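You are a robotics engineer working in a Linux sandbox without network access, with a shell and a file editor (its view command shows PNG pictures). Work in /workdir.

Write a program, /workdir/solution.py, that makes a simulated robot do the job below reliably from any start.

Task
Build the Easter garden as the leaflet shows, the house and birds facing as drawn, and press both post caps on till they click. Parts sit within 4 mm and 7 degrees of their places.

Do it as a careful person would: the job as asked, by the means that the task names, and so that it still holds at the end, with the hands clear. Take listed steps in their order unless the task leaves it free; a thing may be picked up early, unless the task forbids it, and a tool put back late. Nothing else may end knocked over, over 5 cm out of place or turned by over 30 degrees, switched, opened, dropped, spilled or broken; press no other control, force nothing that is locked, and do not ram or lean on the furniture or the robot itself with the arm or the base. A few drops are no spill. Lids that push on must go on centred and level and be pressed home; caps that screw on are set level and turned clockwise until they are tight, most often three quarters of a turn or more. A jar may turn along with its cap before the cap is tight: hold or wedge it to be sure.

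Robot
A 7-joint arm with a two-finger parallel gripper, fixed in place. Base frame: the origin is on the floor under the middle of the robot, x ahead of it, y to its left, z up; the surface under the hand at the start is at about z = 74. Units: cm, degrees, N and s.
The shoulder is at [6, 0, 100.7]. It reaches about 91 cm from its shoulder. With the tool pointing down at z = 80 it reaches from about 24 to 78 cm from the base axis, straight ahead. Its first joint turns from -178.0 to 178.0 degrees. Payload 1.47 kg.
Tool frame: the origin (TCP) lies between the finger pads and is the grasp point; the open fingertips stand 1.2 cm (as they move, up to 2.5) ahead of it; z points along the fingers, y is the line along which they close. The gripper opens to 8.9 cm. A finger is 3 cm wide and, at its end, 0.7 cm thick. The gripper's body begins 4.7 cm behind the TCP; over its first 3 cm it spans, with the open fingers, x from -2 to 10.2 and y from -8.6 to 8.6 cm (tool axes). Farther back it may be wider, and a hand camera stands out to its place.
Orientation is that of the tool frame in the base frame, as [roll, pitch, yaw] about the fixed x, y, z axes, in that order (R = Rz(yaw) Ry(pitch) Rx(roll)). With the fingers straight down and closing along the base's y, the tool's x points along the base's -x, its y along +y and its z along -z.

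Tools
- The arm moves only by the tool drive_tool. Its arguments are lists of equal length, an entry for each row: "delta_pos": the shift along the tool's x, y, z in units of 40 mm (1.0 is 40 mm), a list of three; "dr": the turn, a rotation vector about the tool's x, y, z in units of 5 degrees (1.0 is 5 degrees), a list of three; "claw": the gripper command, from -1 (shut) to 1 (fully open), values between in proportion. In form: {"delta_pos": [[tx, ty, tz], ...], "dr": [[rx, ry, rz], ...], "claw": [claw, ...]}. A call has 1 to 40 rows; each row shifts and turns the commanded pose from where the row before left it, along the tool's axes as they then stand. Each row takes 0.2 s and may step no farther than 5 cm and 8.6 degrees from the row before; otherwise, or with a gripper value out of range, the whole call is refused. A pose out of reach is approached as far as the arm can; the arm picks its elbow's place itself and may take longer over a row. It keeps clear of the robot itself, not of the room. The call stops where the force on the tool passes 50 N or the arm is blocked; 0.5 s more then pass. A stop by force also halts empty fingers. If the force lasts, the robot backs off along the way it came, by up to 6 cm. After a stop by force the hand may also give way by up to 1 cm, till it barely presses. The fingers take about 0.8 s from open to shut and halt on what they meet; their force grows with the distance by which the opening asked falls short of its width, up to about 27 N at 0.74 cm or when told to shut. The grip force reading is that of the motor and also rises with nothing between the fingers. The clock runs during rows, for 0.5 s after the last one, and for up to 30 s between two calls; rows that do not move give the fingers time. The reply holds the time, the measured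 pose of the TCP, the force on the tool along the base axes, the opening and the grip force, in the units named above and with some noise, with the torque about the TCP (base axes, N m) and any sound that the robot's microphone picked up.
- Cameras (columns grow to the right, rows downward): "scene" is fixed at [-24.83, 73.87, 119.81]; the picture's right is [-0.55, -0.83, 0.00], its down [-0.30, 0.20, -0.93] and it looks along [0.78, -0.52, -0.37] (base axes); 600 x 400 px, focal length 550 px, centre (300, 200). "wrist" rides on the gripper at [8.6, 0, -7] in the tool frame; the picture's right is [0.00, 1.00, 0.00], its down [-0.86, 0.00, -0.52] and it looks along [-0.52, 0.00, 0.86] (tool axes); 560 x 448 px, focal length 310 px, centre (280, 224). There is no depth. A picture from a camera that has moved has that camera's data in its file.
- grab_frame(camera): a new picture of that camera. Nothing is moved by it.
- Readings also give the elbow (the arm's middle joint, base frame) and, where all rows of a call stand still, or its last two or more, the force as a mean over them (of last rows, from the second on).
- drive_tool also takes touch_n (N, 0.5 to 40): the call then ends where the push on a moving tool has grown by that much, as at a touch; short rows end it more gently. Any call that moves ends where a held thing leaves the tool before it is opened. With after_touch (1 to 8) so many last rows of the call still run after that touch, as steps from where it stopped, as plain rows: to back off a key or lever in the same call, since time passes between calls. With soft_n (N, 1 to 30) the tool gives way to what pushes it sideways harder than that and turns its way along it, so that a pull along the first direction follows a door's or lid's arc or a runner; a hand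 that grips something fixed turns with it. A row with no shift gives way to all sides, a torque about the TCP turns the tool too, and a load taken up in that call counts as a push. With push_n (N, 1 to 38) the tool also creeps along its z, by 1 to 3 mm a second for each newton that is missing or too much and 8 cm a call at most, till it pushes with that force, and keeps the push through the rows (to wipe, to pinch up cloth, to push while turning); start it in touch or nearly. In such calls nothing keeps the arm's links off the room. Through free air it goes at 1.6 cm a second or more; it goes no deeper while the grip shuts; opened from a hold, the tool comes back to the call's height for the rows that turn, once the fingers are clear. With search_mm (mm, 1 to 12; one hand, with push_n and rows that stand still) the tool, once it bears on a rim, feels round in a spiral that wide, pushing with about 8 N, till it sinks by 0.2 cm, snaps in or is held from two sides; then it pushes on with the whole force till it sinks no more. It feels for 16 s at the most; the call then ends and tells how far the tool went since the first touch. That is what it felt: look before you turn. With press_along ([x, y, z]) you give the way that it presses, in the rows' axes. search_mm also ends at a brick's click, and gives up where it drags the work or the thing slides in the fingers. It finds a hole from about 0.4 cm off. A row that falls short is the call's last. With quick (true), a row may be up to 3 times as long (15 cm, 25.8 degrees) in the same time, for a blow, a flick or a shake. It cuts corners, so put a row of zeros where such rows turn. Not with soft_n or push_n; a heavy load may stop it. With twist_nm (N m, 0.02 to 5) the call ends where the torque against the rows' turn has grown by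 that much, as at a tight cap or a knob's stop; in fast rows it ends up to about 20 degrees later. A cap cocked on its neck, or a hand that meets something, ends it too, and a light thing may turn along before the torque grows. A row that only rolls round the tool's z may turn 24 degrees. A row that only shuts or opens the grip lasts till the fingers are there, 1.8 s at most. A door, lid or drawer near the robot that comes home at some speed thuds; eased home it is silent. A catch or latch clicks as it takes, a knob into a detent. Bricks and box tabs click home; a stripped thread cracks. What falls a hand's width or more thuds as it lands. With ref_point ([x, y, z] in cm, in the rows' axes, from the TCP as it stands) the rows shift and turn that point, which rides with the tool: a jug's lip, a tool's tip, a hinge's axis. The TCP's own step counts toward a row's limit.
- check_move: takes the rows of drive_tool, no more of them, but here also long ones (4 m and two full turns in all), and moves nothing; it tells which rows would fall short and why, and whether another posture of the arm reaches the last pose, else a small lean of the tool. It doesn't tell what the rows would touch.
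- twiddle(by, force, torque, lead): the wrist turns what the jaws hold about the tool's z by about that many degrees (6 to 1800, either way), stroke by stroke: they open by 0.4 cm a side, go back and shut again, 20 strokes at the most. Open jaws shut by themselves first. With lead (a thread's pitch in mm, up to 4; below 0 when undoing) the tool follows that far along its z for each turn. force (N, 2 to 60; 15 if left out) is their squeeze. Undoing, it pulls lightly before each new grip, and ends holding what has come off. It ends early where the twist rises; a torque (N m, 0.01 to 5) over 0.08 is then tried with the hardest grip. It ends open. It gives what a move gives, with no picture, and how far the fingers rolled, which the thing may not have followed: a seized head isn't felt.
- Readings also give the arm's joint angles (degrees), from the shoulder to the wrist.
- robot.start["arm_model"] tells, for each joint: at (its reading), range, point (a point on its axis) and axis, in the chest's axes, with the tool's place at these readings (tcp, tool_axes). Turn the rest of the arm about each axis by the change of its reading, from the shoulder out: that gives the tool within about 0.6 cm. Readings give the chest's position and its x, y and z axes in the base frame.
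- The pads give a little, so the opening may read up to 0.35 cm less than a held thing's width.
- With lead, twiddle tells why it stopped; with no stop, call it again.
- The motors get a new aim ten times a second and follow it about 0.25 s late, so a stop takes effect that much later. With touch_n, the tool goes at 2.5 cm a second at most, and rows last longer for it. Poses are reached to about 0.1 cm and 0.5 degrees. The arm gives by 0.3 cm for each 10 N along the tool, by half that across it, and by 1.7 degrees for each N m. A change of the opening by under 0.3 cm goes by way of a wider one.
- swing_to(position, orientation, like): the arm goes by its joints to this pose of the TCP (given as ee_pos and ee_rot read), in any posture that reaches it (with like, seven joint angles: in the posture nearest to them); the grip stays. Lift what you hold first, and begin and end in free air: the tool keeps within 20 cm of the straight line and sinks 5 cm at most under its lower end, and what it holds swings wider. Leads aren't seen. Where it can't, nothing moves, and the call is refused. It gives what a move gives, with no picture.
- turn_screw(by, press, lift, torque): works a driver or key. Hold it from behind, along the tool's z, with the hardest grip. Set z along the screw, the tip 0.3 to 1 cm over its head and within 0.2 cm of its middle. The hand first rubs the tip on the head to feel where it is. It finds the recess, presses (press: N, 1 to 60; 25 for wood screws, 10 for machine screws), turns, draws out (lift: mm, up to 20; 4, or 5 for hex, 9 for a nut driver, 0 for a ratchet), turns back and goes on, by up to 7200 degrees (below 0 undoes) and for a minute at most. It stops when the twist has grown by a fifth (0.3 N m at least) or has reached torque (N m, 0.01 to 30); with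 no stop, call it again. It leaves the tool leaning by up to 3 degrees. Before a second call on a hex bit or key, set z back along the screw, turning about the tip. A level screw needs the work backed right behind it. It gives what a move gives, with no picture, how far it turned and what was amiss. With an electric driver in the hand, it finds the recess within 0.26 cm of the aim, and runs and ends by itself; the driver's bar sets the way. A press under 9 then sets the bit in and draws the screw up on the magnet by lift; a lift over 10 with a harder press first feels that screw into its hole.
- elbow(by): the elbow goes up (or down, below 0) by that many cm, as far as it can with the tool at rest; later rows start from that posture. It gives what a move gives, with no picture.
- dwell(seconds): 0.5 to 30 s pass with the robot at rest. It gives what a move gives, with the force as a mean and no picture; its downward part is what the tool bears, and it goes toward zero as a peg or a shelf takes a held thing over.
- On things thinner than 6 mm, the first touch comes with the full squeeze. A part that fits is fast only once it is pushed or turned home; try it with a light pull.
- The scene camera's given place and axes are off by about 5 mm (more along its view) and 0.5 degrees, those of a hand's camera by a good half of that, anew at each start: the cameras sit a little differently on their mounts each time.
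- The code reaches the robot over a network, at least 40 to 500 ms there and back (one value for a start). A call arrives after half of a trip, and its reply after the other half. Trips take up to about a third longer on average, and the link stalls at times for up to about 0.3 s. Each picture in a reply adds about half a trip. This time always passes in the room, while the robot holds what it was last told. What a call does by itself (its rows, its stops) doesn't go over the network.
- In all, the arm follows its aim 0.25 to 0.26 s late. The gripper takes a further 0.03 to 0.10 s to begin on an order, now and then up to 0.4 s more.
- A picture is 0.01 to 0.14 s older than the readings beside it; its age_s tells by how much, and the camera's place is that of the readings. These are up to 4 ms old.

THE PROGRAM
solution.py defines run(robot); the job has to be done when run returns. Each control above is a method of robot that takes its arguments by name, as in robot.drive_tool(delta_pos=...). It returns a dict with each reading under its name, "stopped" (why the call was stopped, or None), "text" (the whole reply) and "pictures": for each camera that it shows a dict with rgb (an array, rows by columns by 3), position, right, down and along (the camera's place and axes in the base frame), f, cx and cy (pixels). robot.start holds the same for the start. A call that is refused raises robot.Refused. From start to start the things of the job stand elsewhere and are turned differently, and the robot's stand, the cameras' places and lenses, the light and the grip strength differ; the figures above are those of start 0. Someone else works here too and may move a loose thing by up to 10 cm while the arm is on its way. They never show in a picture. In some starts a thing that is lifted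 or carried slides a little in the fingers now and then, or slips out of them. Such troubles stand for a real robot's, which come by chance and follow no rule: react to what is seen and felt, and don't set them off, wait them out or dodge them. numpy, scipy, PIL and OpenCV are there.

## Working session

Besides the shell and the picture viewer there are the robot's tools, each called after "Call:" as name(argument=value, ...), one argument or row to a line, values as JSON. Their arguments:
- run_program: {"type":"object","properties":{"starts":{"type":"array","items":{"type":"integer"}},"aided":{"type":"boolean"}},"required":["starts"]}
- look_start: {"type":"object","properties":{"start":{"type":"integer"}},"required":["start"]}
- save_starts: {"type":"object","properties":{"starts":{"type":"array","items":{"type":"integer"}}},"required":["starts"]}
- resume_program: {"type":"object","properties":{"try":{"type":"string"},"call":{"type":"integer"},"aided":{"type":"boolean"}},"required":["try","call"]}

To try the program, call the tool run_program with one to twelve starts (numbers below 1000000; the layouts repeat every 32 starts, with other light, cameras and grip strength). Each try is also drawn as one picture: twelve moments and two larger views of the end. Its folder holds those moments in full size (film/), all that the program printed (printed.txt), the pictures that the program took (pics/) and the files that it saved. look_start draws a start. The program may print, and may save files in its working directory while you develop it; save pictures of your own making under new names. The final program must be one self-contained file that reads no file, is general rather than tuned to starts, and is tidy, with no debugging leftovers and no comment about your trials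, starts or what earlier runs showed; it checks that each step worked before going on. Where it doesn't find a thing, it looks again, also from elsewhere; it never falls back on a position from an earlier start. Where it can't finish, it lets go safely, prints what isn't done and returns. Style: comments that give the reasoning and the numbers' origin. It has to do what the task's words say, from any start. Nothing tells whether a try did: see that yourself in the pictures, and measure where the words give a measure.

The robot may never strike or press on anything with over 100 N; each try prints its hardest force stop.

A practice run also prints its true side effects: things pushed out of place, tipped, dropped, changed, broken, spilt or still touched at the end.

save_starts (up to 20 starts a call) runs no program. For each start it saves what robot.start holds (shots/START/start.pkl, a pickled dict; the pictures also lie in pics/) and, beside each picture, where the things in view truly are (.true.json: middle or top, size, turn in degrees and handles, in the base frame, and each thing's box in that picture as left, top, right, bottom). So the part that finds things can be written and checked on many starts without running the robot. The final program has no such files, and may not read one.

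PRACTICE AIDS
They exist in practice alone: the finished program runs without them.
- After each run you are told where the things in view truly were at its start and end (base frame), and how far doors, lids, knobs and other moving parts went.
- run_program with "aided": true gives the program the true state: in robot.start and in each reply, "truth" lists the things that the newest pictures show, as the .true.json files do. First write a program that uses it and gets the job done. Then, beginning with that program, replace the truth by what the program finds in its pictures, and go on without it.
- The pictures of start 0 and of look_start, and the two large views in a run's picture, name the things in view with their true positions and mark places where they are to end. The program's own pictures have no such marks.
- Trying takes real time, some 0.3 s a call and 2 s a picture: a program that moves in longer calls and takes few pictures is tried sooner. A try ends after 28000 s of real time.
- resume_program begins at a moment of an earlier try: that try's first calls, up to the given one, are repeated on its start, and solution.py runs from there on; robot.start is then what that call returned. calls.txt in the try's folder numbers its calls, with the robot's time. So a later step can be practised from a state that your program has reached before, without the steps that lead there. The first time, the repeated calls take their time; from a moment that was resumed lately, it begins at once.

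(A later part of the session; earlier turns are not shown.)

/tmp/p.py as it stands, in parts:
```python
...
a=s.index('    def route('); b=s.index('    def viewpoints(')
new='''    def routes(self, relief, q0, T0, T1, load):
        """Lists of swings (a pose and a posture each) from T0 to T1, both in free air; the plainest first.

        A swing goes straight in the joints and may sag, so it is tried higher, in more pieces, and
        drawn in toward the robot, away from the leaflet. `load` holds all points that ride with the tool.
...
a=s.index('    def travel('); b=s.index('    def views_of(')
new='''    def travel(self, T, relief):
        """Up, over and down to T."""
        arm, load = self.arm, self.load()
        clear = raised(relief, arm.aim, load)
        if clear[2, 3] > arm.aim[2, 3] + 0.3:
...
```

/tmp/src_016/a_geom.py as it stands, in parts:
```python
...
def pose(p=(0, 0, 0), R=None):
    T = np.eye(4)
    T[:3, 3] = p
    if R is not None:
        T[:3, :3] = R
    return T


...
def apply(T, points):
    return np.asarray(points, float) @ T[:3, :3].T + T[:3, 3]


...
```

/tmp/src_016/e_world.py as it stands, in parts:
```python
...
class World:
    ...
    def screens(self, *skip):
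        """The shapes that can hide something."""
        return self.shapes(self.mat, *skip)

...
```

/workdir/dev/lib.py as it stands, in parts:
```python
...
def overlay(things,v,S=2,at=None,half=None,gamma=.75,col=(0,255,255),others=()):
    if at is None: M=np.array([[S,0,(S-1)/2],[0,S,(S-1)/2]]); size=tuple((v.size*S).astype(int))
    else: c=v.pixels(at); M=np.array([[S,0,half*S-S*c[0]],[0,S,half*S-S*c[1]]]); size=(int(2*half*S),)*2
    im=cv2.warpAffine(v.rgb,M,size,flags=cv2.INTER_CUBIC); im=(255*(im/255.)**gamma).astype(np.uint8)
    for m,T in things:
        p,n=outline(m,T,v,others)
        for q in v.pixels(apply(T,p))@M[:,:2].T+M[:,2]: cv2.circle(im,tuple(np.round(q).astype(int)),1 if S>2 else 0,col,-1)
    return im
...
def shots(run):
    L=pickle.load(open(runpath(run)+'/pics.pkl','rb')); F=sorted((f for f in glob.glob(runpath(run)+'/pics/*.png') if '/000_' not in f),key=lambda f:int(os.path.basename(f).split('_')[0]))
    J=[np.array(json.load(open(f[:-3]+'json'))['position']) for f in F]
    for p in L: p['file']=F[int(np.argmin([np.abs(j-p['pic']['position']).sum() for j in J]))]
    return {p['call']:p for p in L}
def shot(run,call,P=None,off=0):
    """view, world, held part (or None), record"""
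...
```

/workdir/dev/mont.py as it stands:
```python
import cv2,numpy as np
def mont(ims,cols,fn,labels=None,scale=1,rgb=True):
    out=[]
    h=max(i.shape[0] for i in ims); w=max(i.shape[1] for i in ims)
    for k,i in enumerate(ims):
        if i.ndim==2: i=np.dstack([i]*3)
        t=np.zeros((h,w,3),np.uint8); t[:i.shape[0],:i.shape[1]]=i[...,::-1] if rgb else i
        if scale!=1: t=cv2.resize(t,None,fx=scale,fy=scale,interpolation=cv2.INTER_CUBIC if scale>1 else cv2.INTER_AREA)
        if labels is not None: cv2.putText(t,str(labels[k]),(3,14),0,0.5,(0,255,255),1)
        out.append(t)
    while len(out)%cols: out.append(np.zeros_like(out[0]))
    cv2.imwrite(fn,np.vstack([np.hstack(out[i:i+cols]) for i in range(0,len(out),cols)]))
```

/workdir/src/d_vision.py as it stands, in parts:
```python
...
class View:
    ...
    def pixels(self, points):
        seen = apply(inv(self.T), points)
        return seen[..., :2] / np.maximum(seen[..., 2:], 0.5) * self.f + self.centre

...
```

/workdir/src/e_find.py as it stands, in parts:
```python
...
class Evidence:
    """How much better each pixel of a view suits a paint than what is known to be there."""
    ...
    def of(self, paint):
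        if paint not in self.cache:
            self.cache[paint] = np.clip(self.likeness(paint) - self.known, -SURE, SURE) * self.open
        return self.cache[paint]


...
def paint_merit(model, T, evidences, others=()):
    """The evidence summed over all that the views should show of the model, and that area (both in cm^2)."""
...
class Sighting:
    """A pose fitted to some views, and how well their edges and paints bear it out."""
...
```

```bash
cd /workdir; cat src/j_job.py; cat dev/hooks.py dev/mk.sh
```

```text
# ---------------------------------------------------------------------------------------------
# The job
# ---------------------------------------------------------------------------------------------

class Step:
    """One part's place on the plate: its foot's pose there, and how deep it goes in."""

    def __init__(self, model, on_plate, depth):
        self.model, self.on_plate, self.depth = model, on_plate, depth
        self.part, self.seat = None, None  # the part that goes there, and how it stands once it does
        self.moves, self.clicks = 0, 0  # the moves spent on it, and the clicks heard before the first

    def seats(self, plate):
        return [Seat(plate, self.on_plate @ S, self.depth) for S in self.model.symmetries]


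def leaflet_steps():
    """The steps in the leaflet's order."""
    def at(xy, z, facing=0):
        return pose((*xy, z), turn(UP, facing))

    pegged, socketed = PLATE_TOP - PEG, PLATE_TOP - SOCKET
    shoulder = pegged + 4.7  # of the posts; the pickets' tips stand 3 cm higher, the posts' pins 1.8 cm
    rows = ([(POST, at((x, FENCE_Y), pegged), PEG) for x in POST_XS]
            + [(PICKET, at((x, FENCE_Y), socketed), SOCKET) for x in PICKET_XS]
            + [(RAIL, at((0, FENCE_Y), shoulder), 3.0)]
            + [(CAP, at((x, FENCE_Y), shoulder + 0.8), 1.0) for x in POST_XS]
            + [(HOUSE, at(HOUSE_HOLE, pegged), PEG), (ROOF, at(HOUSE_HOLE, pegged + 5.69), PEG)]
            + [(TULIPS[paint], at(hole, socketed), SOCKET) for paint, hole in TULIP_HOLES.items()]
            + [(HEN, at(HEN_HOLE, pegged), PEG)]  # looks to the right
            + [(CHICK, at(hole, pegged, -90), PEG) for hole in CHICK_HOLES]  # look to the front
            + [(EGG, at(EGG_HOLE, pegged), PEG)])
    return [Step(*row) for row in rows]


# The holders in which a part can be stood up for a new grasp: their holes, the depth, and the ways that it fits.
STANDS = {POST: (RACKED_POSTS, PEG, 4), PICKET: (RACKED_PICKETS, SOCKET, 2), HOUSE: ([HOUSE_STAND], PEG, 2),
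          **{model: (PEG_STANDS, PEG, 4) for model in (HEN, CHICK, EGG)},
          **{model: (TULIP_STANDS, SOCKET, 12) for model in TULIPS.values()}}


class Builder(Fitter):
    """Decides which move comes next, and starts over where one goes wrong."""

    DETOUR = 4.0  # what a second grasp costs, on the scale of a move's costs
    MOVES = 10  # for one step; most take one or two

    def __init__(self, robot):
        super().__init__(robot)
        self.steps = leaflet_steps()

    def free_spots(self, relief, start):
        """The two roomiest places on the mat: away from its edges, at an easy reach and not far from `start`."""
        kit = self.world.kit
        grid = apply(kit, box(np.arange(-32.0, 33), np.arange(-1.0, 20), (0,)))
        reach = np.linalg.norm((grid - self.router.kinematics.shoulder)[:, :2], axis=1)
        cost = -sum((relief.at(grid, margin) < kit[2, 3] + 0.05) * 1.0 for margin in (1.5, 2.5, 3.5, 4.5, 6.0))
        cost += 0.1 * (relief.at(grid, 10.0) - kit[2, 3]) + ((reach - 48) / 16) ** 2 + np.linalg.norm(grid - start, axis=1) / 40
        first = grid[cost.argmin()]
        return [first, grid[np.where(np.linalg.norm(grid - first, axis=1) > 10, cost, np.inf).argmin()]]

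    def rests(self, model, R, relief, start, lift=0.0):
        """Seats on the mat (or by `lift` over it) for a part in the attitude R, in every heading."""
        seats = []
        for rank, place in enumerate(self.free_spots(relief, start)):
            for heading in range(0, 360, 30):
                turned = turn(UP, heading) @ R
                T = pose(place - turned @ model.middle * [1, 1, 0] + (lift - (model.points @ turned[2]).min()) * UP, turned)
                if headroom(relief, T[None], model.skin, 0.7)[0] > -0.05:
                    seats.append(Seat(self.world.mat, inv(self.world.mat.T) @ T, 0, 0.5 * rank))
        return seats

    def stands(self, model, relief):
        holes, depth, ways = STANDS.get(model, ((), 0, 0))
        seats = [Seat(self.world.holders, pose((*hole, HOLDER_TOP - depth), turn(UP, 360 * k / ways)), depth)
                 for hole in holes for k in range(ways)]
        body = model.skin[model.skin[:, 2] > depth + 0.1]
        return [seat for seat in seats if min(headroom(relief, seat.T[None], points, 0.4)[0] for points in (body, [depth * UP])) > -0.05]

    def grasps_on(self, part, relief, rough=False):
        grasps = Grasps.anyhow(part.model, part.T, relief, self.router, self.rng) if rough else Grasps.on(part.model, part.T)
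        for tool in part.shunned:
            grasps.cost += 4 * (turn_size((part.T @ grasps.tools)[:, :3, :3], tool[:3, :3]) < 20)
        return grasps

    def plan(self, part, seats):
        """The next move toward the seats, and all the seats that would do for that move; None if there is none."""
        model, relief = part.model, self.world.relief(part)
        grasps = self.grasps_on(part, relief)
        direct = plan_move(grasps, part.T, seats, relief, self.router)
        if direct and direct.cost < 2 * self.DETOUR:
            return direct, seats
        if not (direct or plan_move(grasps, None, [Seat(part, np.eye(4))], relief, self.router)):
            return None  # it can't even be picked up
        # By way of a stand or a free spot; each is worth what the move from there to the seats would cost.
        lying = model.settled(part.T[:3, :3])
        attitudes = [lying] * int(lying[2, 2] < 0.99) + [np.eye(3)] * (model in (ROOF, CAP, RAIL, HOUSE))
        stops = []
        for group in [self.stands(model, relief)] + [self.rests(model, R, relief, part.T[:3, 3]) for R in attitudes]:
            onward = Grasps.on(model, group[0].T) if group else None
            known = {}
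            for stop in group:
                key = tuple(stop.T[:3, :3].round(2).ravel()) if stop.depth == 0 else tuple(stop.T[:3, 3 if model.round else slice(4)].round(2).ravel())
                if key not in known:
                    known[key] = plan_move(onward, stop.T, seats[::2 if model.round else 1], relief, self.router)
                if known[key]:
                    stop.cost += self.DETOUR + known[key].cost
                    stops.append(stop)
        detour = plan_move(grasps, part.T, stops, relief, self.router)
        if direct and not (detour and detour.cost < direct.cost):
            return direct, seats
        return detour and (detour, stops)

    def plan_aside(self, part):
        """Any move into the open: with a proper hold as upright as can be, or else roughly, as it lies."""
        model, relief, R, start = part.model, self.world.relief(part), part.T[:3, :3], part.T[:3, 3]
        stops, attitudes = self.stands(model, relief), []
        righting = np.cross(R[:, 2], UP) + 1e-3 * R[:, 1]
        for attempt in [R, *(turn(righting, a) @ R for a in (50, 100) if a < angle(R[:, 2], UP) + 10), *(R @ turn(UP, a) for a in (90, -90))]:
            settled = model.settled(attempt)
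            if all(angle(settled[2], other[2]) > 20 for other in attitudes):
                attitudes.append(settled)
                for stop in self.rests(model, settled, relief, start):
                    stop.cost += angle(settled[:, 2], UP) / 10 + 4 * (len(attitudes) == 1)
                    stops.append(stop)
        move = plan_move(self.grasps_on(part, relief), part.T, stops, relief, self.router)
        if move is None:
            stops = self.rests(model, R, relief, start, 0.5)
            move = plan_move(self.grasps_on(part, relief, rough=True), part.T, stops, relief, self.router)
        return move and (move, stops)

    def clear_away(self, part):
        """Takes a part to a free spot. Tells whether the hand could get at it."""
        views = [] if part.carrier else self.locate(part)
        planned = self.plan_aside(part)
        if planned:
            self.pick(part, planned[0], views)
            self.place(*planned)
        return bool(planned)

    def parts_near(self, points, distance, but, built_in=()):
        """The loose parts, and those of the given models on the plate, that come so near to the points; nearest first."""
        tree = cKDTree(points[:, :2])
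        gaps = {p: tree.query(apply(p.T, p.model.skin)[:, :2])[0].min() for p in self.world.parts
                if p is not but and p.T is not None and (p.carrier is None or p.carrier is self.world.plate and p.model in built_in)}
        return sorted((p for p in gaps if gaps[p] < distance), key=lambda p: (p.carrier is not None, gaps[p]))

    def make_room(self, part):
        """Clears away what keeps the hand from a part, even if that was already built in."""
        for other in self.parts_near(apply(part.T, part.model.skin), 8, part, (HEN, CHICK, EGG, *TULIPS.values())):
            if self.clear_away(other) and self.clear_away(part):
                return
        raise Setback("the hand can't get at it")

    def advance(self, part, seats):
        """Makes one move for the sake of a step. Gives the seat if the part is now in it."""
        if any(self.clear_away(other) for other in self.parts_near(apply(seats[0].T, part.model.skin), 0.5, part)):
            return None
        views = [] if part.carrier is self.world.holders else self.locate(part)
        nearest = min(seats, key=lambda seat: turn_size(seat.T[:3, :3], part.T[:3, :3]))
        shift, turned = differ(part.model, part.T, nearest.T)
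        if shift < 0.3 and turned < 6:  # it only looked wrong, or has dropped in
            part.carrier = self.world.plate
            return nearest
        planned = self.plan(part, seats)
        if not planned and any(self.clear_away(other) for other in self.parts_near(apply(seats[0].T, part.model.skin), 5, part)):
            return None
        planned = planned or self.plan_aside(part)
        if not planned:
            return self.make_room(part)
        self.pick(part, planned[0], views)
        seat = self.place(*planned)
        return seat if seat.carrier is self.world.plate else None

    def confirm(self, part, seat):
        """Sees that a part stands in its seat, and presses it home if it isn't."""
        for force in (10, 20, None):
            height = self.standing(part, seat, [self.arm.look()])
            if height is None or height > self.HOME:
                height = self.standing(part, seat, self.views_of(apply(seat.T, part.model.corners), (20, 25), 2, 45, [part]))
            if height is not None and height < self.HOME + 0.1 * (force is None):
                return
            if height is None or force is None:
                part.carrier = None
                raise Setback("it doesn't stand in its place")
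            self.press(part, force)

    def click_on(self, cap, clicks):
        """Presses a cap until the microphone has heard more than so many clicks."""
        for force in (25, 33, 40):
            if self.arm.clicks == clicks:
                self.press(cap, force)
        if self.arm.clicks == clicks:
            raise Setback("it didn't click")

    def recover(self):
        """Gets the hand empty and into free air."""
        if self.part is None:
            return
        try:
            self.check_grip()
            model, relief = self.part.model, self.world.relief()
            stops = self.rests(model, model.settled(self.lay[:3, :3]), relief, self.arm.T[:3, 3])
            grasp = Grasps([inv(self.held)], [self.arm.gap], [self.arm.gap + 1.2], [0.0])
            move = plan_move(grasp, None, stops, relief, self.router)
            if move:
                self.place(move, stops)
        except Setback as setback:
            print(f"While setting it down: {setback}.")
        if self.part:  # as it is, straight down on a free spot
            relief = self.world.relief()
            try:
                self.travel(raised(relief, pose(self.free_spots(relief, self.arm.T[:3, 3])[0], self.arm.aim[:3, :3]), self.load()), relief)
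            except Setback:
                pass
            self.arm.rise(self.world.kit[2, 3] - self.arm.aim[2, 3], step=0.4, touch_n=3)
            self.let_go(self.arm.gap + 1.2, self.world.mat)

    def is_done(self, step):
        return step.seat is not None and step.part.carrier is self.world.plate

    def work_on(self, step):
        """Spends one move on a step."""
        world = self.world
        taken = [other.part for other in self.steps if other is not step]
        if step.part is None:
            step.part = min((p for p in world.parts if p.model is step.model and p not in taken), key=lambda p: p.T is None)
            step.clicks = self.arm.clicks
        step.seat, step.moves = None, step.moves + 1
        try:
            seat = self.advance(step.part, step.seats(world.plate))
            if seat:
                self.confirm(step.part, seat)
                if step.model is CAP:
                    self.click_on(step.part, step.clicks)
                step.seat = seat
        except Setback as setback:
            print(f"The {step.part.name}: {setback}.")
            self.recover()

    def inspect(self):
        """Looks the garden over once more, since a later move may have knocked an earlier part."""
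        plate = self.world.plate
        views = self.views_of(apply(plate.T, PLATE.corners), (27, 32), 4, 35, self.world.things())
        for step in self.steps:
            height = self.standing(step.part, step.seat, views)
            if height is None or height > self.HOME + 0.1:
                print(f"The {step.part.name} needs a second look.")
                step.seat = None

    def build(self):
        """Tells whether the garden was finished."""
        for _ in range(3):
            try:
                self.get_bearings()
                break
            except Setback as setback:
                print(f"While looking around: {setback}.")
        else:
            return False
        for inspected in (False, True):
            while (step := next((s for s in self.steps if not self.is_done(s)), None)):
                if step.moves == self.MOVES:
                    return False
                self.work_on(step)
            if not inspected:
                self.inspect()
        return True


def run(robot):
    builder = Builder(robot)
    finished = builder.build()
    builder.arm.rise(8)
    if finished:
        print("The garden is built, and both caps have clicked.")
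    else:
        print("Not done:", ", ".join(NAMES[s.model] for s in builder.steps if not builder.is_done(s)) + ".")


# ---- development hooks ----
import pickle, time, os, traceback, re, copy
np.set_printoptions(precision=2, suppress=True, linewidth=220)
LOG = open(globals().get('LOGNAME', 'log.txt'), 'w'); T0 = time.time(); STATE = dict(calls=0, depth=0, job=None, pics=[])
ALL = [MAT, HOLDERS, PLATE, LEAFLET, POST, PICKET, RAIL, CAP, HOUSE, ROOF, HEN, CHICK, EGG, *TULIPS.values()]
def log(*a):
    LOG.write(f"[{STATE['calls']:4d} {time.time()-T0:5.0f}] " + '  ' * STATE['depth'] + ' '.join(map(str, a)) + '\n'); LOG.flush()
class Pk(pickle.Pickler):
    def persistent_id(self, o):
        if isinstance(o, Model): return ALL.index(o)
        if isinstance(o, Relief): return 'relief'
        if isinstance(o, type) and o in (World, Thing, Seat, Kinematics, Step): return o.__name__
class Un(pickle.Unpickler):
    def persistent_load(self, i): return None if i == 'relief' else globals()[i] if isinstance(i, str) else ALL[i]
def kitp(T, m=None):
    w = STATE['job'].world; A = inv(w.kit) @ T
    return f"{apply(A, m.middle) if m else A[:3,3]} tilt {angle(A[:3,2],UP):.0f} yaw {np.degrees(np.arctan2(A[1,0],A[0,0])):.0f}"
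def snap(job):
    w = job.world
    return None if w is None else dict(things=[(t.name, ALL.index(t.model), t.T, None if t.carrier is None else t.carrier.name) for t in (w.mat, w.holders, w.plate, w.leaflet, *w.parts)],
                                       tint=w.tint, held=job.held if job.part else None, part=job.part and w.parts.index(job.part))
class Spy:
    def __init__(s, r): s.r = r; s.start = r.start; s.Refused = r.Refused
    def __getattr__(s, n):
        f = getattr(s.r, n)
        def g(**k):
            STATE['calls'] += 1
            try: o = f(**k)
            except s.r.Refused as e: log('REFUSED', n, e); raise
            job = STATE['job']
            if n == 'grab_frame':
                if job: STATE['pics'].append(dict(call=STATE['calls'], cam=k['camera'], pic={a: b for a, b in o['pictures'][k['camera']].items() if a != 'rgb'}, T=camera_pose(o['pictures'][k['camera']]) @ inv(job.arm.camera), gap=job.arm.gap, mount=job.arm.mount.copy(), snap=snap(job), truth=o.get('truth')))
            else:
                extra = [l for l in o['text'].split('\n') if l and not re.match(r'(time|ee_pos|ee_rot|force|torque|finger_gap|grasp_force|joint angles|elbow|chest|joints allow|stopped in)', l) and not (l.startswith('mean force') and 'push_n' not in k)]
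                opts = {a: b for a, b in k.items() if a in ('touch_n', 'push_n', 'search_mm')}
                if extra or o['stopped'] or np.linalg.norm(o['force']) > 3 or STATE.get('verbose'):
                    h = ''
                    if STATE.get('seat') and job.part: 
                        F = inv(STATE['seat'].T) @ pose(o['ee_pos'], Rotation.from_euler('xyz', o['ee_rot'], degrees=True).as_matrix()) @ job.held
                        h = 'foot %s %.1f' % (F[:3, 3], np.degrees(np.arctan2(F[1, 0], F[0, 0])))
                    log('.', *opts.values(), 'F', o['force'], 'gap', o['finger_gap'], h, '|', (o['stopped'] or '').replace('stopped in ', '').replace('the force on the tool changed by as much as was asked', 'TOUCH').split(';')[0][:90], '|', ' '.join(extra)[:200])
            return o
        return g
def wrap(cls, name, before=None, after=None):
    f = getattr(cls, name)
    def g(self, *a, **k):
        if before:
            t = before(self, *a, **k)
            if t: log(name, t)
        STATE['depth'] += 1
        try: r = f(self, *a, **k)
        except Setback as e: log('SETBACK in', name, e); raise
        finally: STATE['depth'] -= 1
        if after:
            t = after(self, r, *a, **k)
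            if t: log(name, '->', t)
        return r
    setattr(cls, name, g)
def sight(s): return f"sup {s.support:.2f} paint {s.paint:.1f} area {s.area:.1f} merit {s.merit:.1f}"
def movetxt(job, part, pl):
    if not pl: return 'NONE'
    m = pl[0]; K = job.world.kit; a, b = inv(K) @ part.T @ m.tool, inv(K) @ m.seat.T @ m.tool
    return f"{'ROUGH ' * m.rough}to {m.seat.carrier.name} {kitp(m.seat.T)} cost {m.cost:.1f} w {m.width:.2f} open {m.opening:.1f} lean {angle(a[:3,2],-UP):.0f}/{angle(b[:3,2],-UP):.0f} cam {a[:3,0].round(1)} {b[:3,0].round(1)} tcp {m.tool[:3,3]}"
def reg_before(job, c, *a, **k): STATE['washeld'] = job.held
def reg(job, r, c, *a, **k):
    H, H0 = job.held, STATE['washeld']; e = difference(H, H0, np.zeros(3))
    return f"{r} foot moved {e[:3]} turn(tool) {np.degrees(e[3:]).round(1)} spin {np.degrees(e[3:]) @ H0[:3,2]:.1f}"
def save_state(job, name):
    with open(name, 'wb') as f:
        Pk(f).dump(dict(calls=STATE['calls'], world=job.world, steps=job.steps, clicks=job.arm.clicks, kin=job.arm.kinematics, mount=job.arm.mount, camera=job.arm.camera, aim=job.arm.aim, asked=job.arm.asked_gap, q=job.arm.q))
    pickle.dump(STATE['pics'], open('pics.pkl', 'wb'))
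def step_before(job, step):
    if not STATE.get('mock'): save_state(job, f"state{STATE['calls']:04d}.pkl")
    return f"==== {step.index} {NAMES[step.model]} move {step.moves}"
def ins_before(job, seat): STATE['seat'] = seat; STATE['verbose'] = VERBOSE
def ins_after(job, r, seat): STATE['seat'] = None; STATE['verbose'] = False
def track_before(job, c, v): STATE['was'] = c.T
def track_after(job, r, c, v):
    e = difference(c.T, STATE['was'], c.model.middle)
    if not r or np.abs(e[:2]).max() > 0.06 or abs(e[5]) > 0.004: return f"{c.name} {r} {e[:2]} {np.degrees(e[5]):.2f}"
def sink_before(job, seat):
    F = inv(seat.T) @ job.arm.T @ job.held; A = inv(seat.T) @ job.arm.aim @ job.held
    STATE['hover'] = f"aim {A[:2,3]} {np.degrees(np.arctan2(A[1,0],A[0,0])):.1f} hover {F[:3,3]}"
def sink_after(job, r, seat):
    F = inv(seat.T) @ job.arm.T @ job.held
    return f"{STATE['hover']} end {F[:3,3]} {np.degrees(np.arctan2(F[1,0],F[0,0])):.1f} F {job.arm.force}"
_steps = leaflet_steps
def leaflet_steps():
    s = _steps()
    for k, x in enumerate(s): x.index = k
    return [s[k] for k in STEPS] if STEPS is not None else s
def hook_all():
    wrap(Builder, 'work_on', step_before)
    wrap(Builder, 'plan', None, lambda j, r, p, s: movetxt(j, p, r))
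    wrap(Builder, 'plan_aside', None, lambda j, r, p: movetxt(j, p, r))
    wrap(Builder, 'clear_away', lambda j, p: p.name)
    wrap(Builder, 'make_room', lambda j, p: p.name)
    wrap(Builder, 'inspect', lambda j: 'all')
    wrap(Builder, 'recover', lambda j: 'holding' if j.part else None)
    wrap(Scout, 'identify', None, lambda j, r, p, *a, **k: f"{p.name} " + (kitp(p.T, p.model) + ' ' + sight(r) if r else 'NONE'))
    wrap(Scout, 'search', lambda j, p, *a: p.name)
    wrap(Scout, 'track', track_before, track_after)
    wrap(Scout, 'get_bearings', None, lambda j, r: f"kit {j.world.kit[:3,3]} mount {j.arm.mount[:3,3]} leaflet {kitp(j.world.leaflet.T)}")
    wrap(Fitter, 'pick', None, lambda j, r, p, m, v: f"gap {j.arm.gap} of {m.width} off {(j.held @ m.tool)[:3,3]}")
    wrap(Fitter, 'last_look', lambda j, p, v: STATE.update(wasp=p.T), lambda j, r, p, v: f"{difference(p.T, STATE['wasp'], p.model.middle)[:3]}")
    wrap(Fitter, 'regard', reg_before, reg)
    wrap(Fitter, 'replan', lambda j, *a: 'now')
    wrap(Fitter, 'insert', ins_before, ins_after)
    wrap(Fitter, 'sink', sink_before, sink_after)
    wrap(Fitter, 'held_sideways', None, lambda j, r: str(r))
    wrap(Fitter, 'standing', None, lambda j, r, p, s, v: f"{p.name} {r if r is None else round(r,2)} n{len(v)} {difference(p.T, s.T, p.model.middle)[:3]} turn {differ(p.model, p.T, s.T)[1]:.1f}")
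    wrap(Fitter, 'press', lambda j, p, f: f"{p.name} {f}")
def load_job(robot, path):
    st = Un(open(path, 'rb')).load(); job = Builder.__new__(Builder); arm = Arm.__new__(Arm)
    arm.robot, arm.kinematics, arm.mount, arm.camera, arm.aim, arm.asked_gap, arm.clicks = robot, st['kin'], st['mount'], st['camera'], st['aim'], st['asked'], 0
    arm.read(robot.start); arm.clicks = st.get('clicks', 0)
    job.robot, job.arm, job.rng, job.router, job.world, job.part, job.held = robot, arm, np.random.default_rng(0), Router(arm.kinematics), st['world'], None, None
    for t in job.world.parts: t.__dict__.setdefault('lost_at', None)
    job.world.shift(job.world.plate, job.world.plate.T); STATE.update(job=job, calls=st['calls'])
    old = {s.index: s for s in st.get('steps', [])}
    job.steps = [old.get(s.index, s) for s in leaflet_steps()]
    job.get_bearings = lambda: None
    return job
_run, _Builder = run, Builder
def run(robot):
    spy = Spy(robot); hook_all()
    if 'extra_hooks' in globals(): extra_hooks()
    def make(robot):
        STATE['job'] = load_job(spy, RESUME) if RESUME else _Builder(spy)
        return STATE['job']
    try:
        job = make(spy); real = globals()['Builder']; globals()['Builder'] = type('B', (), dict(__new__=lambda c, r: job)); 
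        try: _run(spy)
        finally: globals()['Builder'] = real
    except Exception: log(traceback.format_exc()); print(traceback.format_exc()[-600:])
    pickle.dump(STATE['pics'], open('pics.pkl', 'wb')); log('end')
#!/bin/bash
# mk.sh [STEPS] [RESUME] [VERBOSE] [extra.py]
cd /workdir; printf '\nSTEPS=%s\nRESUME=%s\nVERBOSE=%s\n' "${1:-None}" "${2:-None}" "${3:-False}" > dev/cfg.py
cat src/*.py dev/cfg.py dev/hooks.py $4 > solution.py; python3 -m py_compile solution.py
```

```bash
cd /workdir; awk '/==== 11 house/,/==== 12/' runs/017_start9/log.txt | cut -c1-200 | head -90; cat dev/lib.py dev/t15.py
```

```text
[ 319   476] work_on ==== 11 house move 0
[ 326   487]   identify -> house [45.27  0.11  1.35] tilt 90 yaw -77 sup 0.72 paint 0.9 area 107.6 merit 325.2
[ 326   500]   plan -> to mat [ 1.  0. -0.] tilt 0 yaw -165 cost 9.5 w 4.80 open 5.6 lean 40/50 cam [0.7 0.2 0.6] [ 0.2 -0.6 -0.8] tcp [0.   1.88 5.  ]
[ 329   511]     last_look -> [0.   0.01 0.  ]
[ 333   516]   pick -> gap 4.76 of 4.8 off [-0.02  0.   -0.  ]
[ 338   523]   regard -> True foot moved [-0.13  0.    0.13] turn(tool) [-0.2 -2.9  0. ] spin 0.1
[ 341   528]   . 2 F [0.7, 0.4, 0.1] gap 4.76  | row 9: TOUCH | 
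[ 345   532] work_on ==== 11 house move 1
[ 352   541]   identify -> house [ 1.06 -0.3   3.47] tilt 179 yaw -165 sup 0.81 paint 2.5 area 99.4 merit 491.6
[ 352   559]   plan -> NONE
[ 352   567]   plan_aside -> to mat [1.41 3.36 2.03] tilt 90 yaw 173 cost 12.1 w 4.80 open 5.6 lean 70/20 cam [-0.1  0.3  0.9] [ 0.1  0.9 -0.3] tcp [ 0.   -0.85  3.1 ]
[ 357   582]     last_look -> [-0.01  0.01 -0.  ]
[ 361   588]   pick -> gap 4.79 of 4.8 off [0.02 0.   0.01]
[ 367   596]   regard -> True foot moved [-0.04 -0.04  0.02] turn(tool) [ 0.1  0.8 -0.2] spin -0.2
[ 370   601]   . 2 F [-0.1, -0.1, -0.2] gap 4.79  | row 9: TOUCH | 
[ 374   604] work_on ==== 11 house move 2
[ 381   612]   identify -> house [0.97 0.04 2.01] tilt 90 yaw 173 sup 0.81 paint 2.4 area 106.7 merit 520.6
[ 381   628]   plan -> to mat [4.36 0.61 2.03] tilt 90 yaw 83 cost 6.9 w 4.80 open 5.6 lean 0/1 cam [ 0.1  1.  -0. ] [ 1.  -0.1  0. ] tcp [ 0.  -0.9  3.4]
[ 384   635]     last_look -> [-0.01  0.01 -0.01]
[ 388   640]   pick -> gap 4.81 of 4.8 off [ 0.04  0.   -0.05]
[ 391   644]   regard -> True foot moved [-0.12 -0.03  0.11] turn(tool) [-0.1 -0.  -0. ] spin 0.1
[ 394   649]   . 2 F [-0.6, -0.1, 0.2] gap 4.81  | row 11: TOUCH | 
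[ 398   653] work_on ==== 11 house move 3
[ 405   661]   identify -> house [1.05 0.95 1.97] tilt 90 yaw 84 sup 0.89 paint 2.2 area 106.5 merit 518.5
[ 405   662]   plan -> to plate [-9.16 15.18  0.95] tilt 0 yaw 0 cost 2.9 w 4.80 open 5.6 lean 60/30 cam [ 0.5 -0.1  0.9] [ 0.  -0.9 -0.5] tcp [ 0.   -0.7   5.81]
[ 409   666]     last_look -> [ 0.01 -0.    0.01]
[ 413   672]   pick -> gap 4.81 of 4.8 off [-0.05  0.   -0.02]
[ 419   684]   regard -> True foot moved [-0.06 -0.02  0.48] turn(tool) [-0.2 -2.8 -0.1] spin 0.2
[ 419   684]   replan now
[ 422   688]     regard -> True foot moved [-0.01  0.    0.01] turn(tool) [-0.1 -0.1  0. ] spin 0.0
[ 424   695]       . 3.5 F [1.7, 3.2, -1.9] gap 4.81 foot [0.02 0.07 0.41] -0.2 |  | 
[ 425   700]       . 10.0 F [0.5, 0.1, 1.5] gap 4.81 foot [ 0.01  0.03 -0.02] -0.2 | row 10: TOUCH | 
[ 425   700]     sink -> aim [-0.  0.] -0.0 hover [0.03 0.   1.37] end [ 0.01  0.03 -0.02] -0.2 F [0.5 0.1 1.5]
[ 430   705]   standing -> house -0.06 n1 [ 0.03  0.01 -0.06] turn 0.2
[ 430   705] work_on ==== 12 roof move 0
import glob,os,pickle,time,sys,json
_src=os.path.join(os.path.dirname(os.path.abspath(__file__)),'..','src')
for _f in sorted(glob.glob(_src+'/*.py')): exec(compile(open(_f).read(),_f,'exec'))
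from mont import mont
np.set_printoptions(precision=3,suppress=True,linewidth=200)
def overlay(things,v,S=2,at=None,half=None,gamma=.75,col=(0,255,255),others=()):
    if at is None: M=np.array([[S,0,(S-1)/2],[0,S,(S-1)/2]]); size=tuple((v.size*S).astype(int))
    else: c=v.pixels(at); M=np.array([[S,0,half*S-S*c[0]],[0,S,half*S-S*c[1]]]); size=(int(2*half*S),)*2
    im=cv2.warpAffine(v.rgb,M,size,flags=cv2.INTER_CUBIC); im=(255*(im/255.)**gamma).astype(np.uint8)
    for m,T in things:
        p,n=outline(m,T,v,others)
        for q in v.pixels(apply(T,p))@M[:,:2].T+M[:,2]: cv2.circle(im,tuple(np.round(q).astype(int)),1 if S>2 else 0,col,-1)
    return im
def views_of(run,mount=None):
    mount=np.eye(4) if mount is None else mount; L=pickle.load(open(f'/workdir/runs/{run}/log.pkl','rb'))
    out=[]
    for l in L:
        v=View(l['pic'],mount,l['T'],l['gap']) if l['cam']=='wrist' else View(l['pic'],np.eye(4)); v.tag=l.get('tag'); v.truth=l.get('truth'); v.cam=l['cam']; out.append(v)
    return out
def yaw(T): return np.degrees(np.arctan2(T[1,0],T[0,0]))
def cal_views(run):
    K,m=pickle.load(open(f'/workdir/runs/{run}/cal.pkl','rb')); return K,views_of(run,m)
def topview(vs,K,z=0,S=8,U=(-58,58),W=(-16,52),grid=10):
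    u,w=np.meshgrid(np.arange(U[0],U[1],1/S),np.arange(W[1],W[0],-1/S)); X=apply(K,np.stack([u,w,u*0+z],-1)); best=np.full(u.shape,1e9); im=np.zeros(u.shape+(3,),np.uint8)
    for v in vs:
        p=v.pixels(X); d=np.linalg.norm((X-v.T[:3,3])[...,:2],axis=-1)/(v.T[2,3]-74); ok=v.shows(p,1)&(d<best); best[ok]=d[ok]
        im[ok]=cv2.remap(v.rgb,p.astype(np.float32),None,cv2.INTER_LINEAR)[ok]
    for k in range(-60,60,grid):
        if U[0]<k<U[1]: im[::5,int((k-U[0])*S)]=255; cv2.putText(im,str(k),(int((k-U[0])*S),im.shape[0]-3),0,.4,(255,255,0))
        if W[0]<k<W[1]: im[int((W[1]-k)*S),::5]=255; cv2.putText(im,str(k),(2,int((W[1]-k)*S)),0,.4,(255,255,0))
    return im
def shape_fit(fn,par,free,items,dof=(),reaches=(5,3,2,1.5),sig=.5):
    """items: list of [T,views]; fits shared shape parameters and each item's pose"""
    par=dict(par); par0=dict(par); E=np.eye(6)[list(dof)]; nd=len(dof)
    def pts(raw,key):
        k,i,j,t=key; P=[np.asarray(r[0],float) for r in raw]; off=np.cumsum([0]+[len(p) for p in P]); P=np.vstack(P); return P[off[k]+i]*(1-t)[:,None]+P[off[k]+j]*t[:,None]
    for reach in reaches:
        m=Model(*fn(**par)); own=np.concatenate([[k]*len(s.ends) for k,s in enumerate(m.solids)]); ends=np.vstack([s.ends for s in m.solids]); D=[]
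        for n,(T,vs) in enumerate(items):
            for mt in match(m,T,vs,reach):
                a,d=m.edges[:,0],m.edges[:,1]-m.edges[:,0]; t=((mt[1][:,None]-a)*d).sum(-1)/(d*d).sum(-1); e=np.linalg.norm(a+np.clip(t,0,1)[...,None]*d-mt[1][:,None],axis=-1).argmin(1)
                D.append((n,mt,(own[e],ends[e,0],ends[e,1],t[np.arange(len(e)),e])))
        def un(x): return {**par,**dict(zip(free,x))},[nudged(T,x[len(free)+n*nd:len(free)+n*nd+nd]@E if nd else np.zeros(6),T[:3,3]) for n,(T,_) in enumerate(items)]
        def res(x):
            p,Ts=un(x); raw=fn(**p)
            return np.concatenate([misses(Ts[n],mt[0],pts(raw,key),mt[2],mt[3])*mt[4] for n,mt,key in D]+[[(p[k]-par0[k])/sig for k in free]])
        s=least_squares(res,np.r_[[par[k] for k in free],np.zeros(nd*len(items))],loss='cauchy',f_scale=max(.3,reach/5),max_nfev=12)
        par,Ts=un(s.x)
        for it,T in zip(items,Ts): it[0]=T
    print(fn.__name__,'med',np.median(np.abs(s.fun)).round(2),{k:round(float(par[k]),3) for k in free}); return par
import inspect
def defaults(fn): return {k:p.default for k,p in inspect.signature(fn).parameters.items()}
def labels(v,things,step=1):
    yy,xx=np.mgrid[:448:step,:560:step]; rays=v.rays(np.c_[xx.ravel(),yy.ravel()]); best=np.full(len(rays),np.inf); lab=np.full(len(rays),'',object)
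    for m,T in things:
        d,k=cast(m.solids,apply(inv(T),v.T[:3,3]),rays@T[:3,:3]); w=d<best; best[w]=d[w]; lab[w]=m.paints[k[w]]
    return lab.reshape(xx.shape)
def truth_of(s):
    out={}
    for f in glob.glob(f'/workdir/shots/{s%32}/pics/*.true.json'):
        for t in json.load(open(f))['things']: out[(t['name'],*t['centre'])]=t
    return list(out.values())
TNAMES={'hen house':HOUSE,'hen house roof':ROOF,'wooden hen':HEN,'peg chick':CHICK,'garden egg':EGG,'post cap':CAP,'fence picket':PICKET,'fence post':POST,'fence rail':RAIL}
def vs_truth(m,T,truth):
    c=apply(T,m.middle); cand=[t for t in truth if TNAMES.get(t['name'])is m or ('tulip' in t['name'] and m in TULIPS.values())]
    cand=[t for t in cand if np.linalg.norm(t['centre']-c)<4]
    tilt=angle(T[:3,2],UP)
    if not cand: return f'tilt {tilt:.0f}'
    t=min(cand,key=lambda t:np.linalg.norm(t['centre']-c)); per=360/len(m.symmetries)
    y=yaw(T)+90*(m is CHICK) if not m.round else np.degrees(np.arctan2(T[1,2],T[0,2]))+90
    if m.round: per=360
    return f"d {np.round(c-t['centre'],2)} tilt {tilt:.0f}/{t['tilt']} dyaw {(y-t['yaw']+per/2)%per-per/2:.1f}"
ALL = [MAT, HOLDERS, PLATE, LEAFLET, POST, PICKET, RAIL, CAP, HOUSE, ROOF, HEN, CHICK, EGG, *TULIPS.values()]
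def runpath(run):
    r,_,s=str(run).partition('s'); return glob.glob(f'/workdir/runs/{int(r):03d}_start{s or "*"}')[0]
def shots(run):
    L=pickle.load(open(runpath(run)+'/pics.pkl','rb')); F=sorted((f for f in glob.glob(runpath(run)+'/pics/*.png') if '/000_' not in f),key=lambda f:int(os.path.basename(f).split('_')[0]))
    J=[np.array(json.load(open(f[:-3]+'json'))['position']) for f in F]
    for p in L: p['file']=F[int(np.argmin([np.abs(j-p['pic']['position']).sum() for j in J]))]
    return {p['call']:p for p in L}
def shot(run,call,P=None,off=0):
    """view, world, held part (or None), record"""
    p=(P or shots(run))[call]; f=p['file']
    pic=dict(p['pic'],rgb=cv2.imread(f)[...,::-1]); v=View(pic,p['mount'].copy(),p['T'],p['gap']) if p['cam']=='wrist' else View(pic,np.eye(4))
    s=p['snap']
    if s is None: return v,None,None,p
    W=World.__new__(World); th=[Thing(n,ALL[k],T) for n,k,T,c in s['things']]; W.mat,W.holders,W.plate,W.leaflet=th[:4]; W.parts=th[4:]; W.tint=s['tint']
    for t,(n,k,T,c) in zip(th,s['things']): t.carrier={'plate':W.plate,'holders':W.holders,None:None}[c]
    W.ground=W.relief(W.leaflet,*W.parts); p['held']=s['held']
    return v,W,(None if s['part'] is None else W.parts[s['part']]),p
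from lib import *
ims=[]; cache={}
for a in sys.argv[1:]:
    run,c=a.split(':'); P=cache.setdefault(run,None) or cache.__setitem__(run,shots(run)) or cache[run]; v,W,part,p=shot(run,int(c),P)
    T=p['T']@p['held']; at=apply(T,part.model.middle)
    ims.append(overlay([],v,3,at,60,gamma=.55)); ims.append(overlay([(part.model,T)],v,3,at,60,gamma=.55))
mont(ims,4,'../v/a.png',[a for a in sys.argv[1:] for _ in 'ab'])
```

```bash
cd /workdir/dev; cat > t40.py <<'E'
from lib import *
# usage: run call0 call1 name aftercall : overlay of a part's pose as noted at aftercall on the pictures between
run=sys.argv[1]; P=shots(run); a,b,c=map(int,sys.argv[2:5]); name=sys.argv[5]
after=min(k for k in P if k>=c); _,W,_,_=shot(run,after,P)
ims=[];lab=[]
for k in P:
    if a<=k<=b:
        v,_,_,_=shot(run,k,P)
        for part in W.parts:
            if part.name==name and part.T is not None:
                at=apply(part.T,part.model.middle)
                ims+= [overlay([],v,2,at,90,gamma=.65),overlay([(part.model,part.T)],v,2,at,90,gamma=.65)]; lab+=[str(k)]*2
mont(ims,4,'../v/a.png',lab)
E
OMP_NUM_THREADS=1 python3 t40.py 17s9 346 352 353 house; cp ../v/a.png ../v/b.png;  OMP_NUM_THREADS=1 python3 t40.py 17s9 320 326 327 house
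```

```text
(no output)
```

View /workdir/v/a.png

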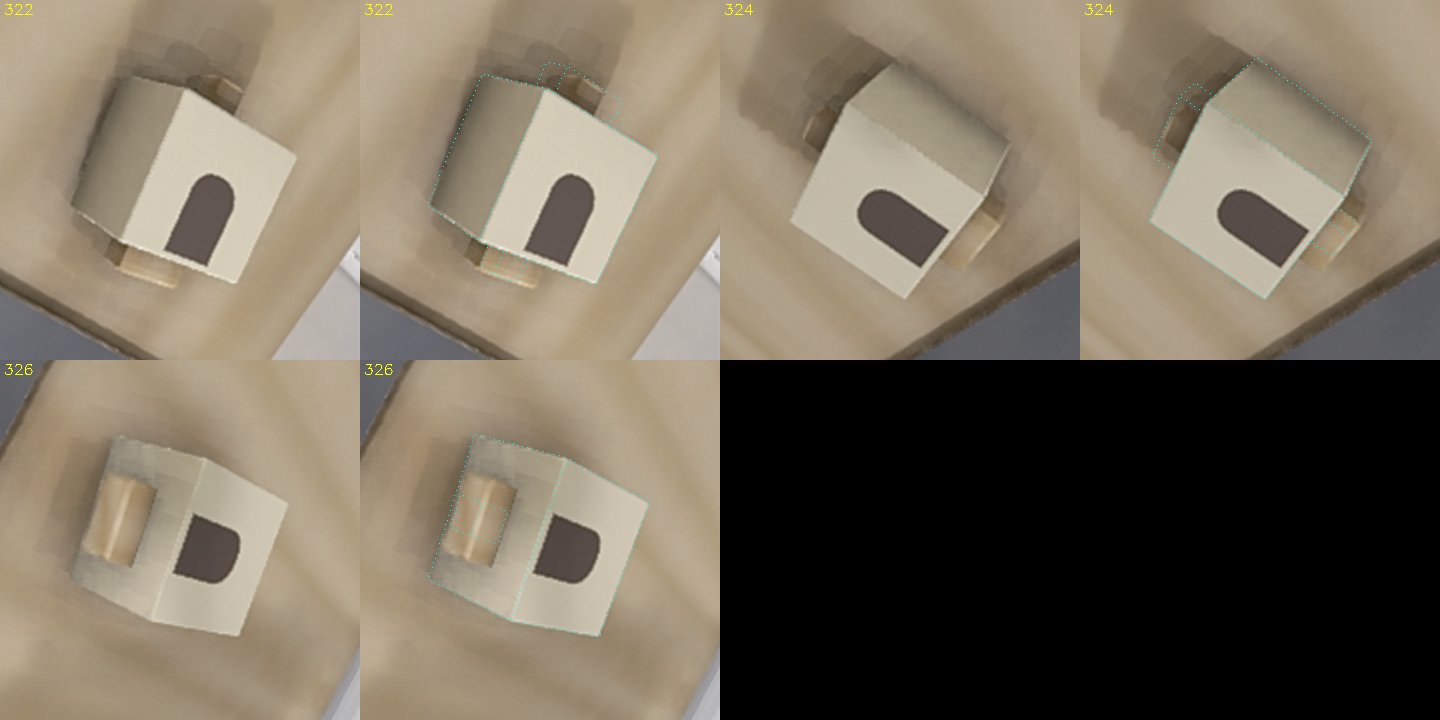

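View /workdir/v/b.png

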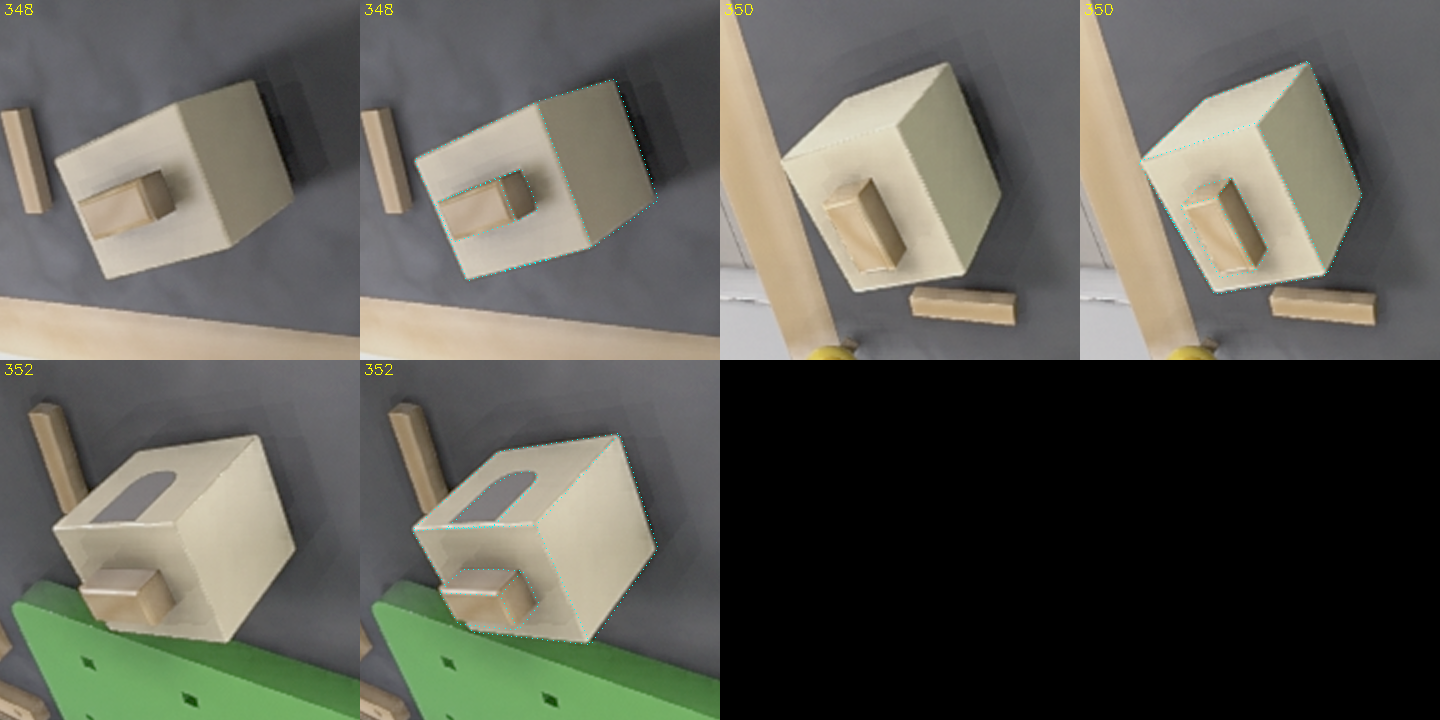

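```bash
cd /workdir/dev; cat > t41.py <<'E'
from lib import *
run='17s9'; P=shots(run)
_,W,_,_=shot(run,min(k for k in P if k>=327),P)
vs=[shot(run,k,P)[0] for k in (322,324,326)]
part=[p for p in W.parts if p.name=='house'][0]; model=part.model
ev=[Evidence(v,W,[part]) for v in vs]; others=W.screens(part)
res=[]
for R in Rotation.create_group("O").as_matrix():
    T=part.T @ pose(model.core.middle) @ pose(R=R) @ pose(-model.core.middle)
    pm=paint_merit(model,T,ev,others)
    s=Sighting(model,T,ev,others)
    res.append((s.merit,s.support,s.paint,s.area,pm[0],R[2,2],R[1,1]))
for r in sorted(res,reverse=True): print(np.round(r,2))
ims=[]
for e in ev:
    c=e.view.pixels(apply(part.T,model.middle)).astype(int)
    for p in ('cream','brown','wood'):
        m=e.of(p); im=np.zeros(m.shape+(3,),np.uint8); im[...,1]=np.clip(m*80,0,255); im[...,0]=np.clip(-m*80,0,255)
        im=cv2.copyMakeBorder(im,90,90,90,90,0)[c[1]:c[1]+180,c[0]:c[0]+180]; ims.append(cv2.resize(im,None,fx=2,fy=2))
mont(ims,3,'../v/a.png',['']*9)
print(W.tint)
E
OMP_NUM_THREADS=1 python3 t41.py
```

```text
[438.02   0.85   1.53 107.4  161.9   -1.    -1.  ]
[369.57   0.82   0.99 107.36 105.22  -1.     1.  ]
[326.9    0.73   0.86 107.52  92.29   1.     1.  ]
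[270.59   0.63   0.64 107.51  68.41   1.    -1.  ]
[217.23   0.45   0.72 105.25  77.4    0.     1.  ]
[216.41   0.47   0.65 105.34  70.41   0.     1.  ]
[193.13   0.41   0.68 101.46  72.48   1.     0.  ]
[189.65   0.41   0.57 105.27  63.32   0.    -1.  ]
[185.9    0.43   0.66  95.04  57.9    0.     0.  ]
[183.88   0.4    0.6  101.71  61.48   1.     0.  ]
[183.88   0.39   0.64 101.7   65.48  -1.     0.  ]
[183.47   0.43   0.65  94.94  58.59   0.     0.  ]
[182.07   0.36   0.72 101.2   74.94  -1.     0.  ]
[178.23   0.4    0.49 105.14  53.16   0.    -1.  ]
[153.97   0.3    0.65  98.53  66.28   0.     0.  ]
[149.46   0.3    0.62  98.53  63.17   0.     0.  ]
[149.37   0.45   0.22  95.22  23.47   0.     0.  ]
[148.57   0.39   0.39  94.97  35.88   0.     0.  ]
[141.37   0.31   0.52  96.65  51.34   0.     0.  ]
[137.52   0.33   0.44  96.51  42.76   0.     0.  ]
[130.7    0.28   0.5   98.4   50.64   0.     0.  ]
[130.6    0.26   0.53  98.83  55.27   0.     0.  ]
[103.77   0.28   0.24  96.81  24.81   0.     0.  ]
[102.94   0.29   0.19  96.34  17.97   0.     0.  ]
[0.978 0.981 1.039]
```

```bash
cd /workdir/dev; awk '/==== 16 hen move 0/,/==== 17/' ../runs/017_start9/log.txt | cut -c1-190 | head -40; OMP_NUM_THREADS=1 python3 - <<'E'
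from lib import *
P=shots('17s9'); print([k for k in P if 655<k<690])
E
```

```text
[ 643   983] work_on ==== 16 hen move 0
[ 650   992]   identify -> hen [26.75 19.17  3.11] tilt 0 yaw -126 sup 0.90 paint 2.6 area 32.0 merit 170.2
[ 650   992]   plan -> to plate [-0.76 15.02  0.93] tilt 0 yaw -0 cost 1.4 w 2.60 open 3.4 lean 10/10 cam [0.6 0.8 0.2] [-1.   0.   0.2] tcp [-0.61  0.    4.48]
[ 655   996]     last_look -> [-0.    0.    0.01]
[ 659   999]   pick -> gap 2.38 of 2.6 off [0.03 0.   0.1 ]
[ 664  1004]   regard -> True foot moved [-0.03 -0.02 -0.02] turn(tool) [ 0.1 -0.1 -0.4] spin 0.4
[ 667  1008]     regard -> True foot moved [0.83 0.02 0.01] turn(tool) [-0.4 14.  -0.1] spin 0.0
[ 668  1009]     SETBACK in insert it didn't go in
[ 668  1009]   recover holding
[ 672  1014]     regard -> True foot moved [-0.49 -0.02 -0.12] turn(tool) [  0.1 -10.1  -0.1] spin 0.2
[ 672  1014]     replan now
[ 675  1018]     . 2 F [0.5, 0.1, 0.3] gap 2.38 foot [ -0.08 -13.77  -0.68] -95.8 | row 7: TOUCH | 
[ 679  1021] work_on ==== 16 hen move 1
[ 686  1028]   identify -> hen [-1.4  -2.12  1.88] tilt 56 yaw -97 sup 0.92 paint 2.6 area 37.3 merit 201.3
[ 686  1034]   plan -> to holders [32.   5.5  0.2] tilt 0 yaw -0 cost 5.5 w 2.60 open 3.4 lean 30/26 cam [0.1 0.9 0.5] [-0.9  0.  -0.4] tcp [-0.7   0.    4.18]
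[ 690  1040]     last_look -> [ 0.    0.01 -0.  ]
[ 694  1044]   pick -> gap 2.36 of 2.6 off [-0.01  0.    0.06]
[ 700  1051]     track -> holders True [-0.1  -0.13] -0.01
[ 700  1051]   regard -> True foot moved [ 0.02 -0.03 -0.01] turn(tool) [-0.   0.4 -0.2] spin 0.2
[ 703  1055]     regard -> True foot moved [-0.   -0.   -0.01] turn(tool) [-0.   0.1 -0.1] spin 0.1
[ 706  1065]       . 10.0 F [-4.2, -0.6, 8.0] gap 2.36 foot [-0.07  0.04 -0.  ] 0.1 |  | 
[ 706  1065]     sink -> aim [0. 0.] 0.0 hover [0.03 0.09 1.44] end [-0.07  0.04 -0.  ] 0.1 F [-4.2 -0.6  8. ]
[ 707  1066]   . F [2.3, -2.3, -1.3] gap 2.36  |  | 
[ 710  1068] work_on ==== 16 hen move 2
[ 710  1069]   plan -> to plate [-0.8  15.17  0.91] tilt 0 yaw -1 cost 0.3 w 2.60 open 3.4 lean 0/0 cam [ 1.  0. -0.] [ 1. -0. -0.] tcp [0.   0.   4.35]
[ 714  1072]       track -> holders True [0.08 0.09] -0.08
[ 714  1072]     last_look -> [0.1  0.05 0.01]
[ 718  1076]   pick -> gap 2.36 of 2.6 off [-0.06  0.    0.01]
[ 724  1081]     track -> plate True [0.09 0.05] -0.02
[ 724  1081]   regard -> True foot moved [ 0.02 -0.04  0.02] turn(tool) [-0.2  0.3  0. ] spin -0.0
[ 727  1085]     regard -> True foot moved [-0.01  0.06  0.  ] turn(tool) [-1.  -0.1 -0.3] spin 0.3
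[ 729  1090]       . 3.5 F [-0.3, 0.2, 0.4] gap 2.36 foot [-0.04 -0.01  0.97] 0.1 | row 17: TOUCH | 
[ 730  1093]       . 3.5 F [-1.2, -1.4, 0.3] gap 2.36 foot [-0.    0.    0.57] 0.1 | row 12: TOUCH | 
[ 731  1096]       . 10.0 F [-0.1, -0.6, 0.0] gap 2.36 foot [-0.   -0.   -0.01] 0.1 | row 11: TOUCH | 
[ 731  1096]     sink -> aim [-0.  0.] -0.0 hover [-0.02  0.    1.38] end [-0.   -0.   -0.01] 0.1 F [-0.1 -0.6  0. ]
[ 736  1100]   standing -> hen 0.03 n1 [0.02 0.02 0.03] turn 0.1
[ 736  1100] work_on ==== 17 chick move 0
[664, 667, 672, 682, 684, 686]
```

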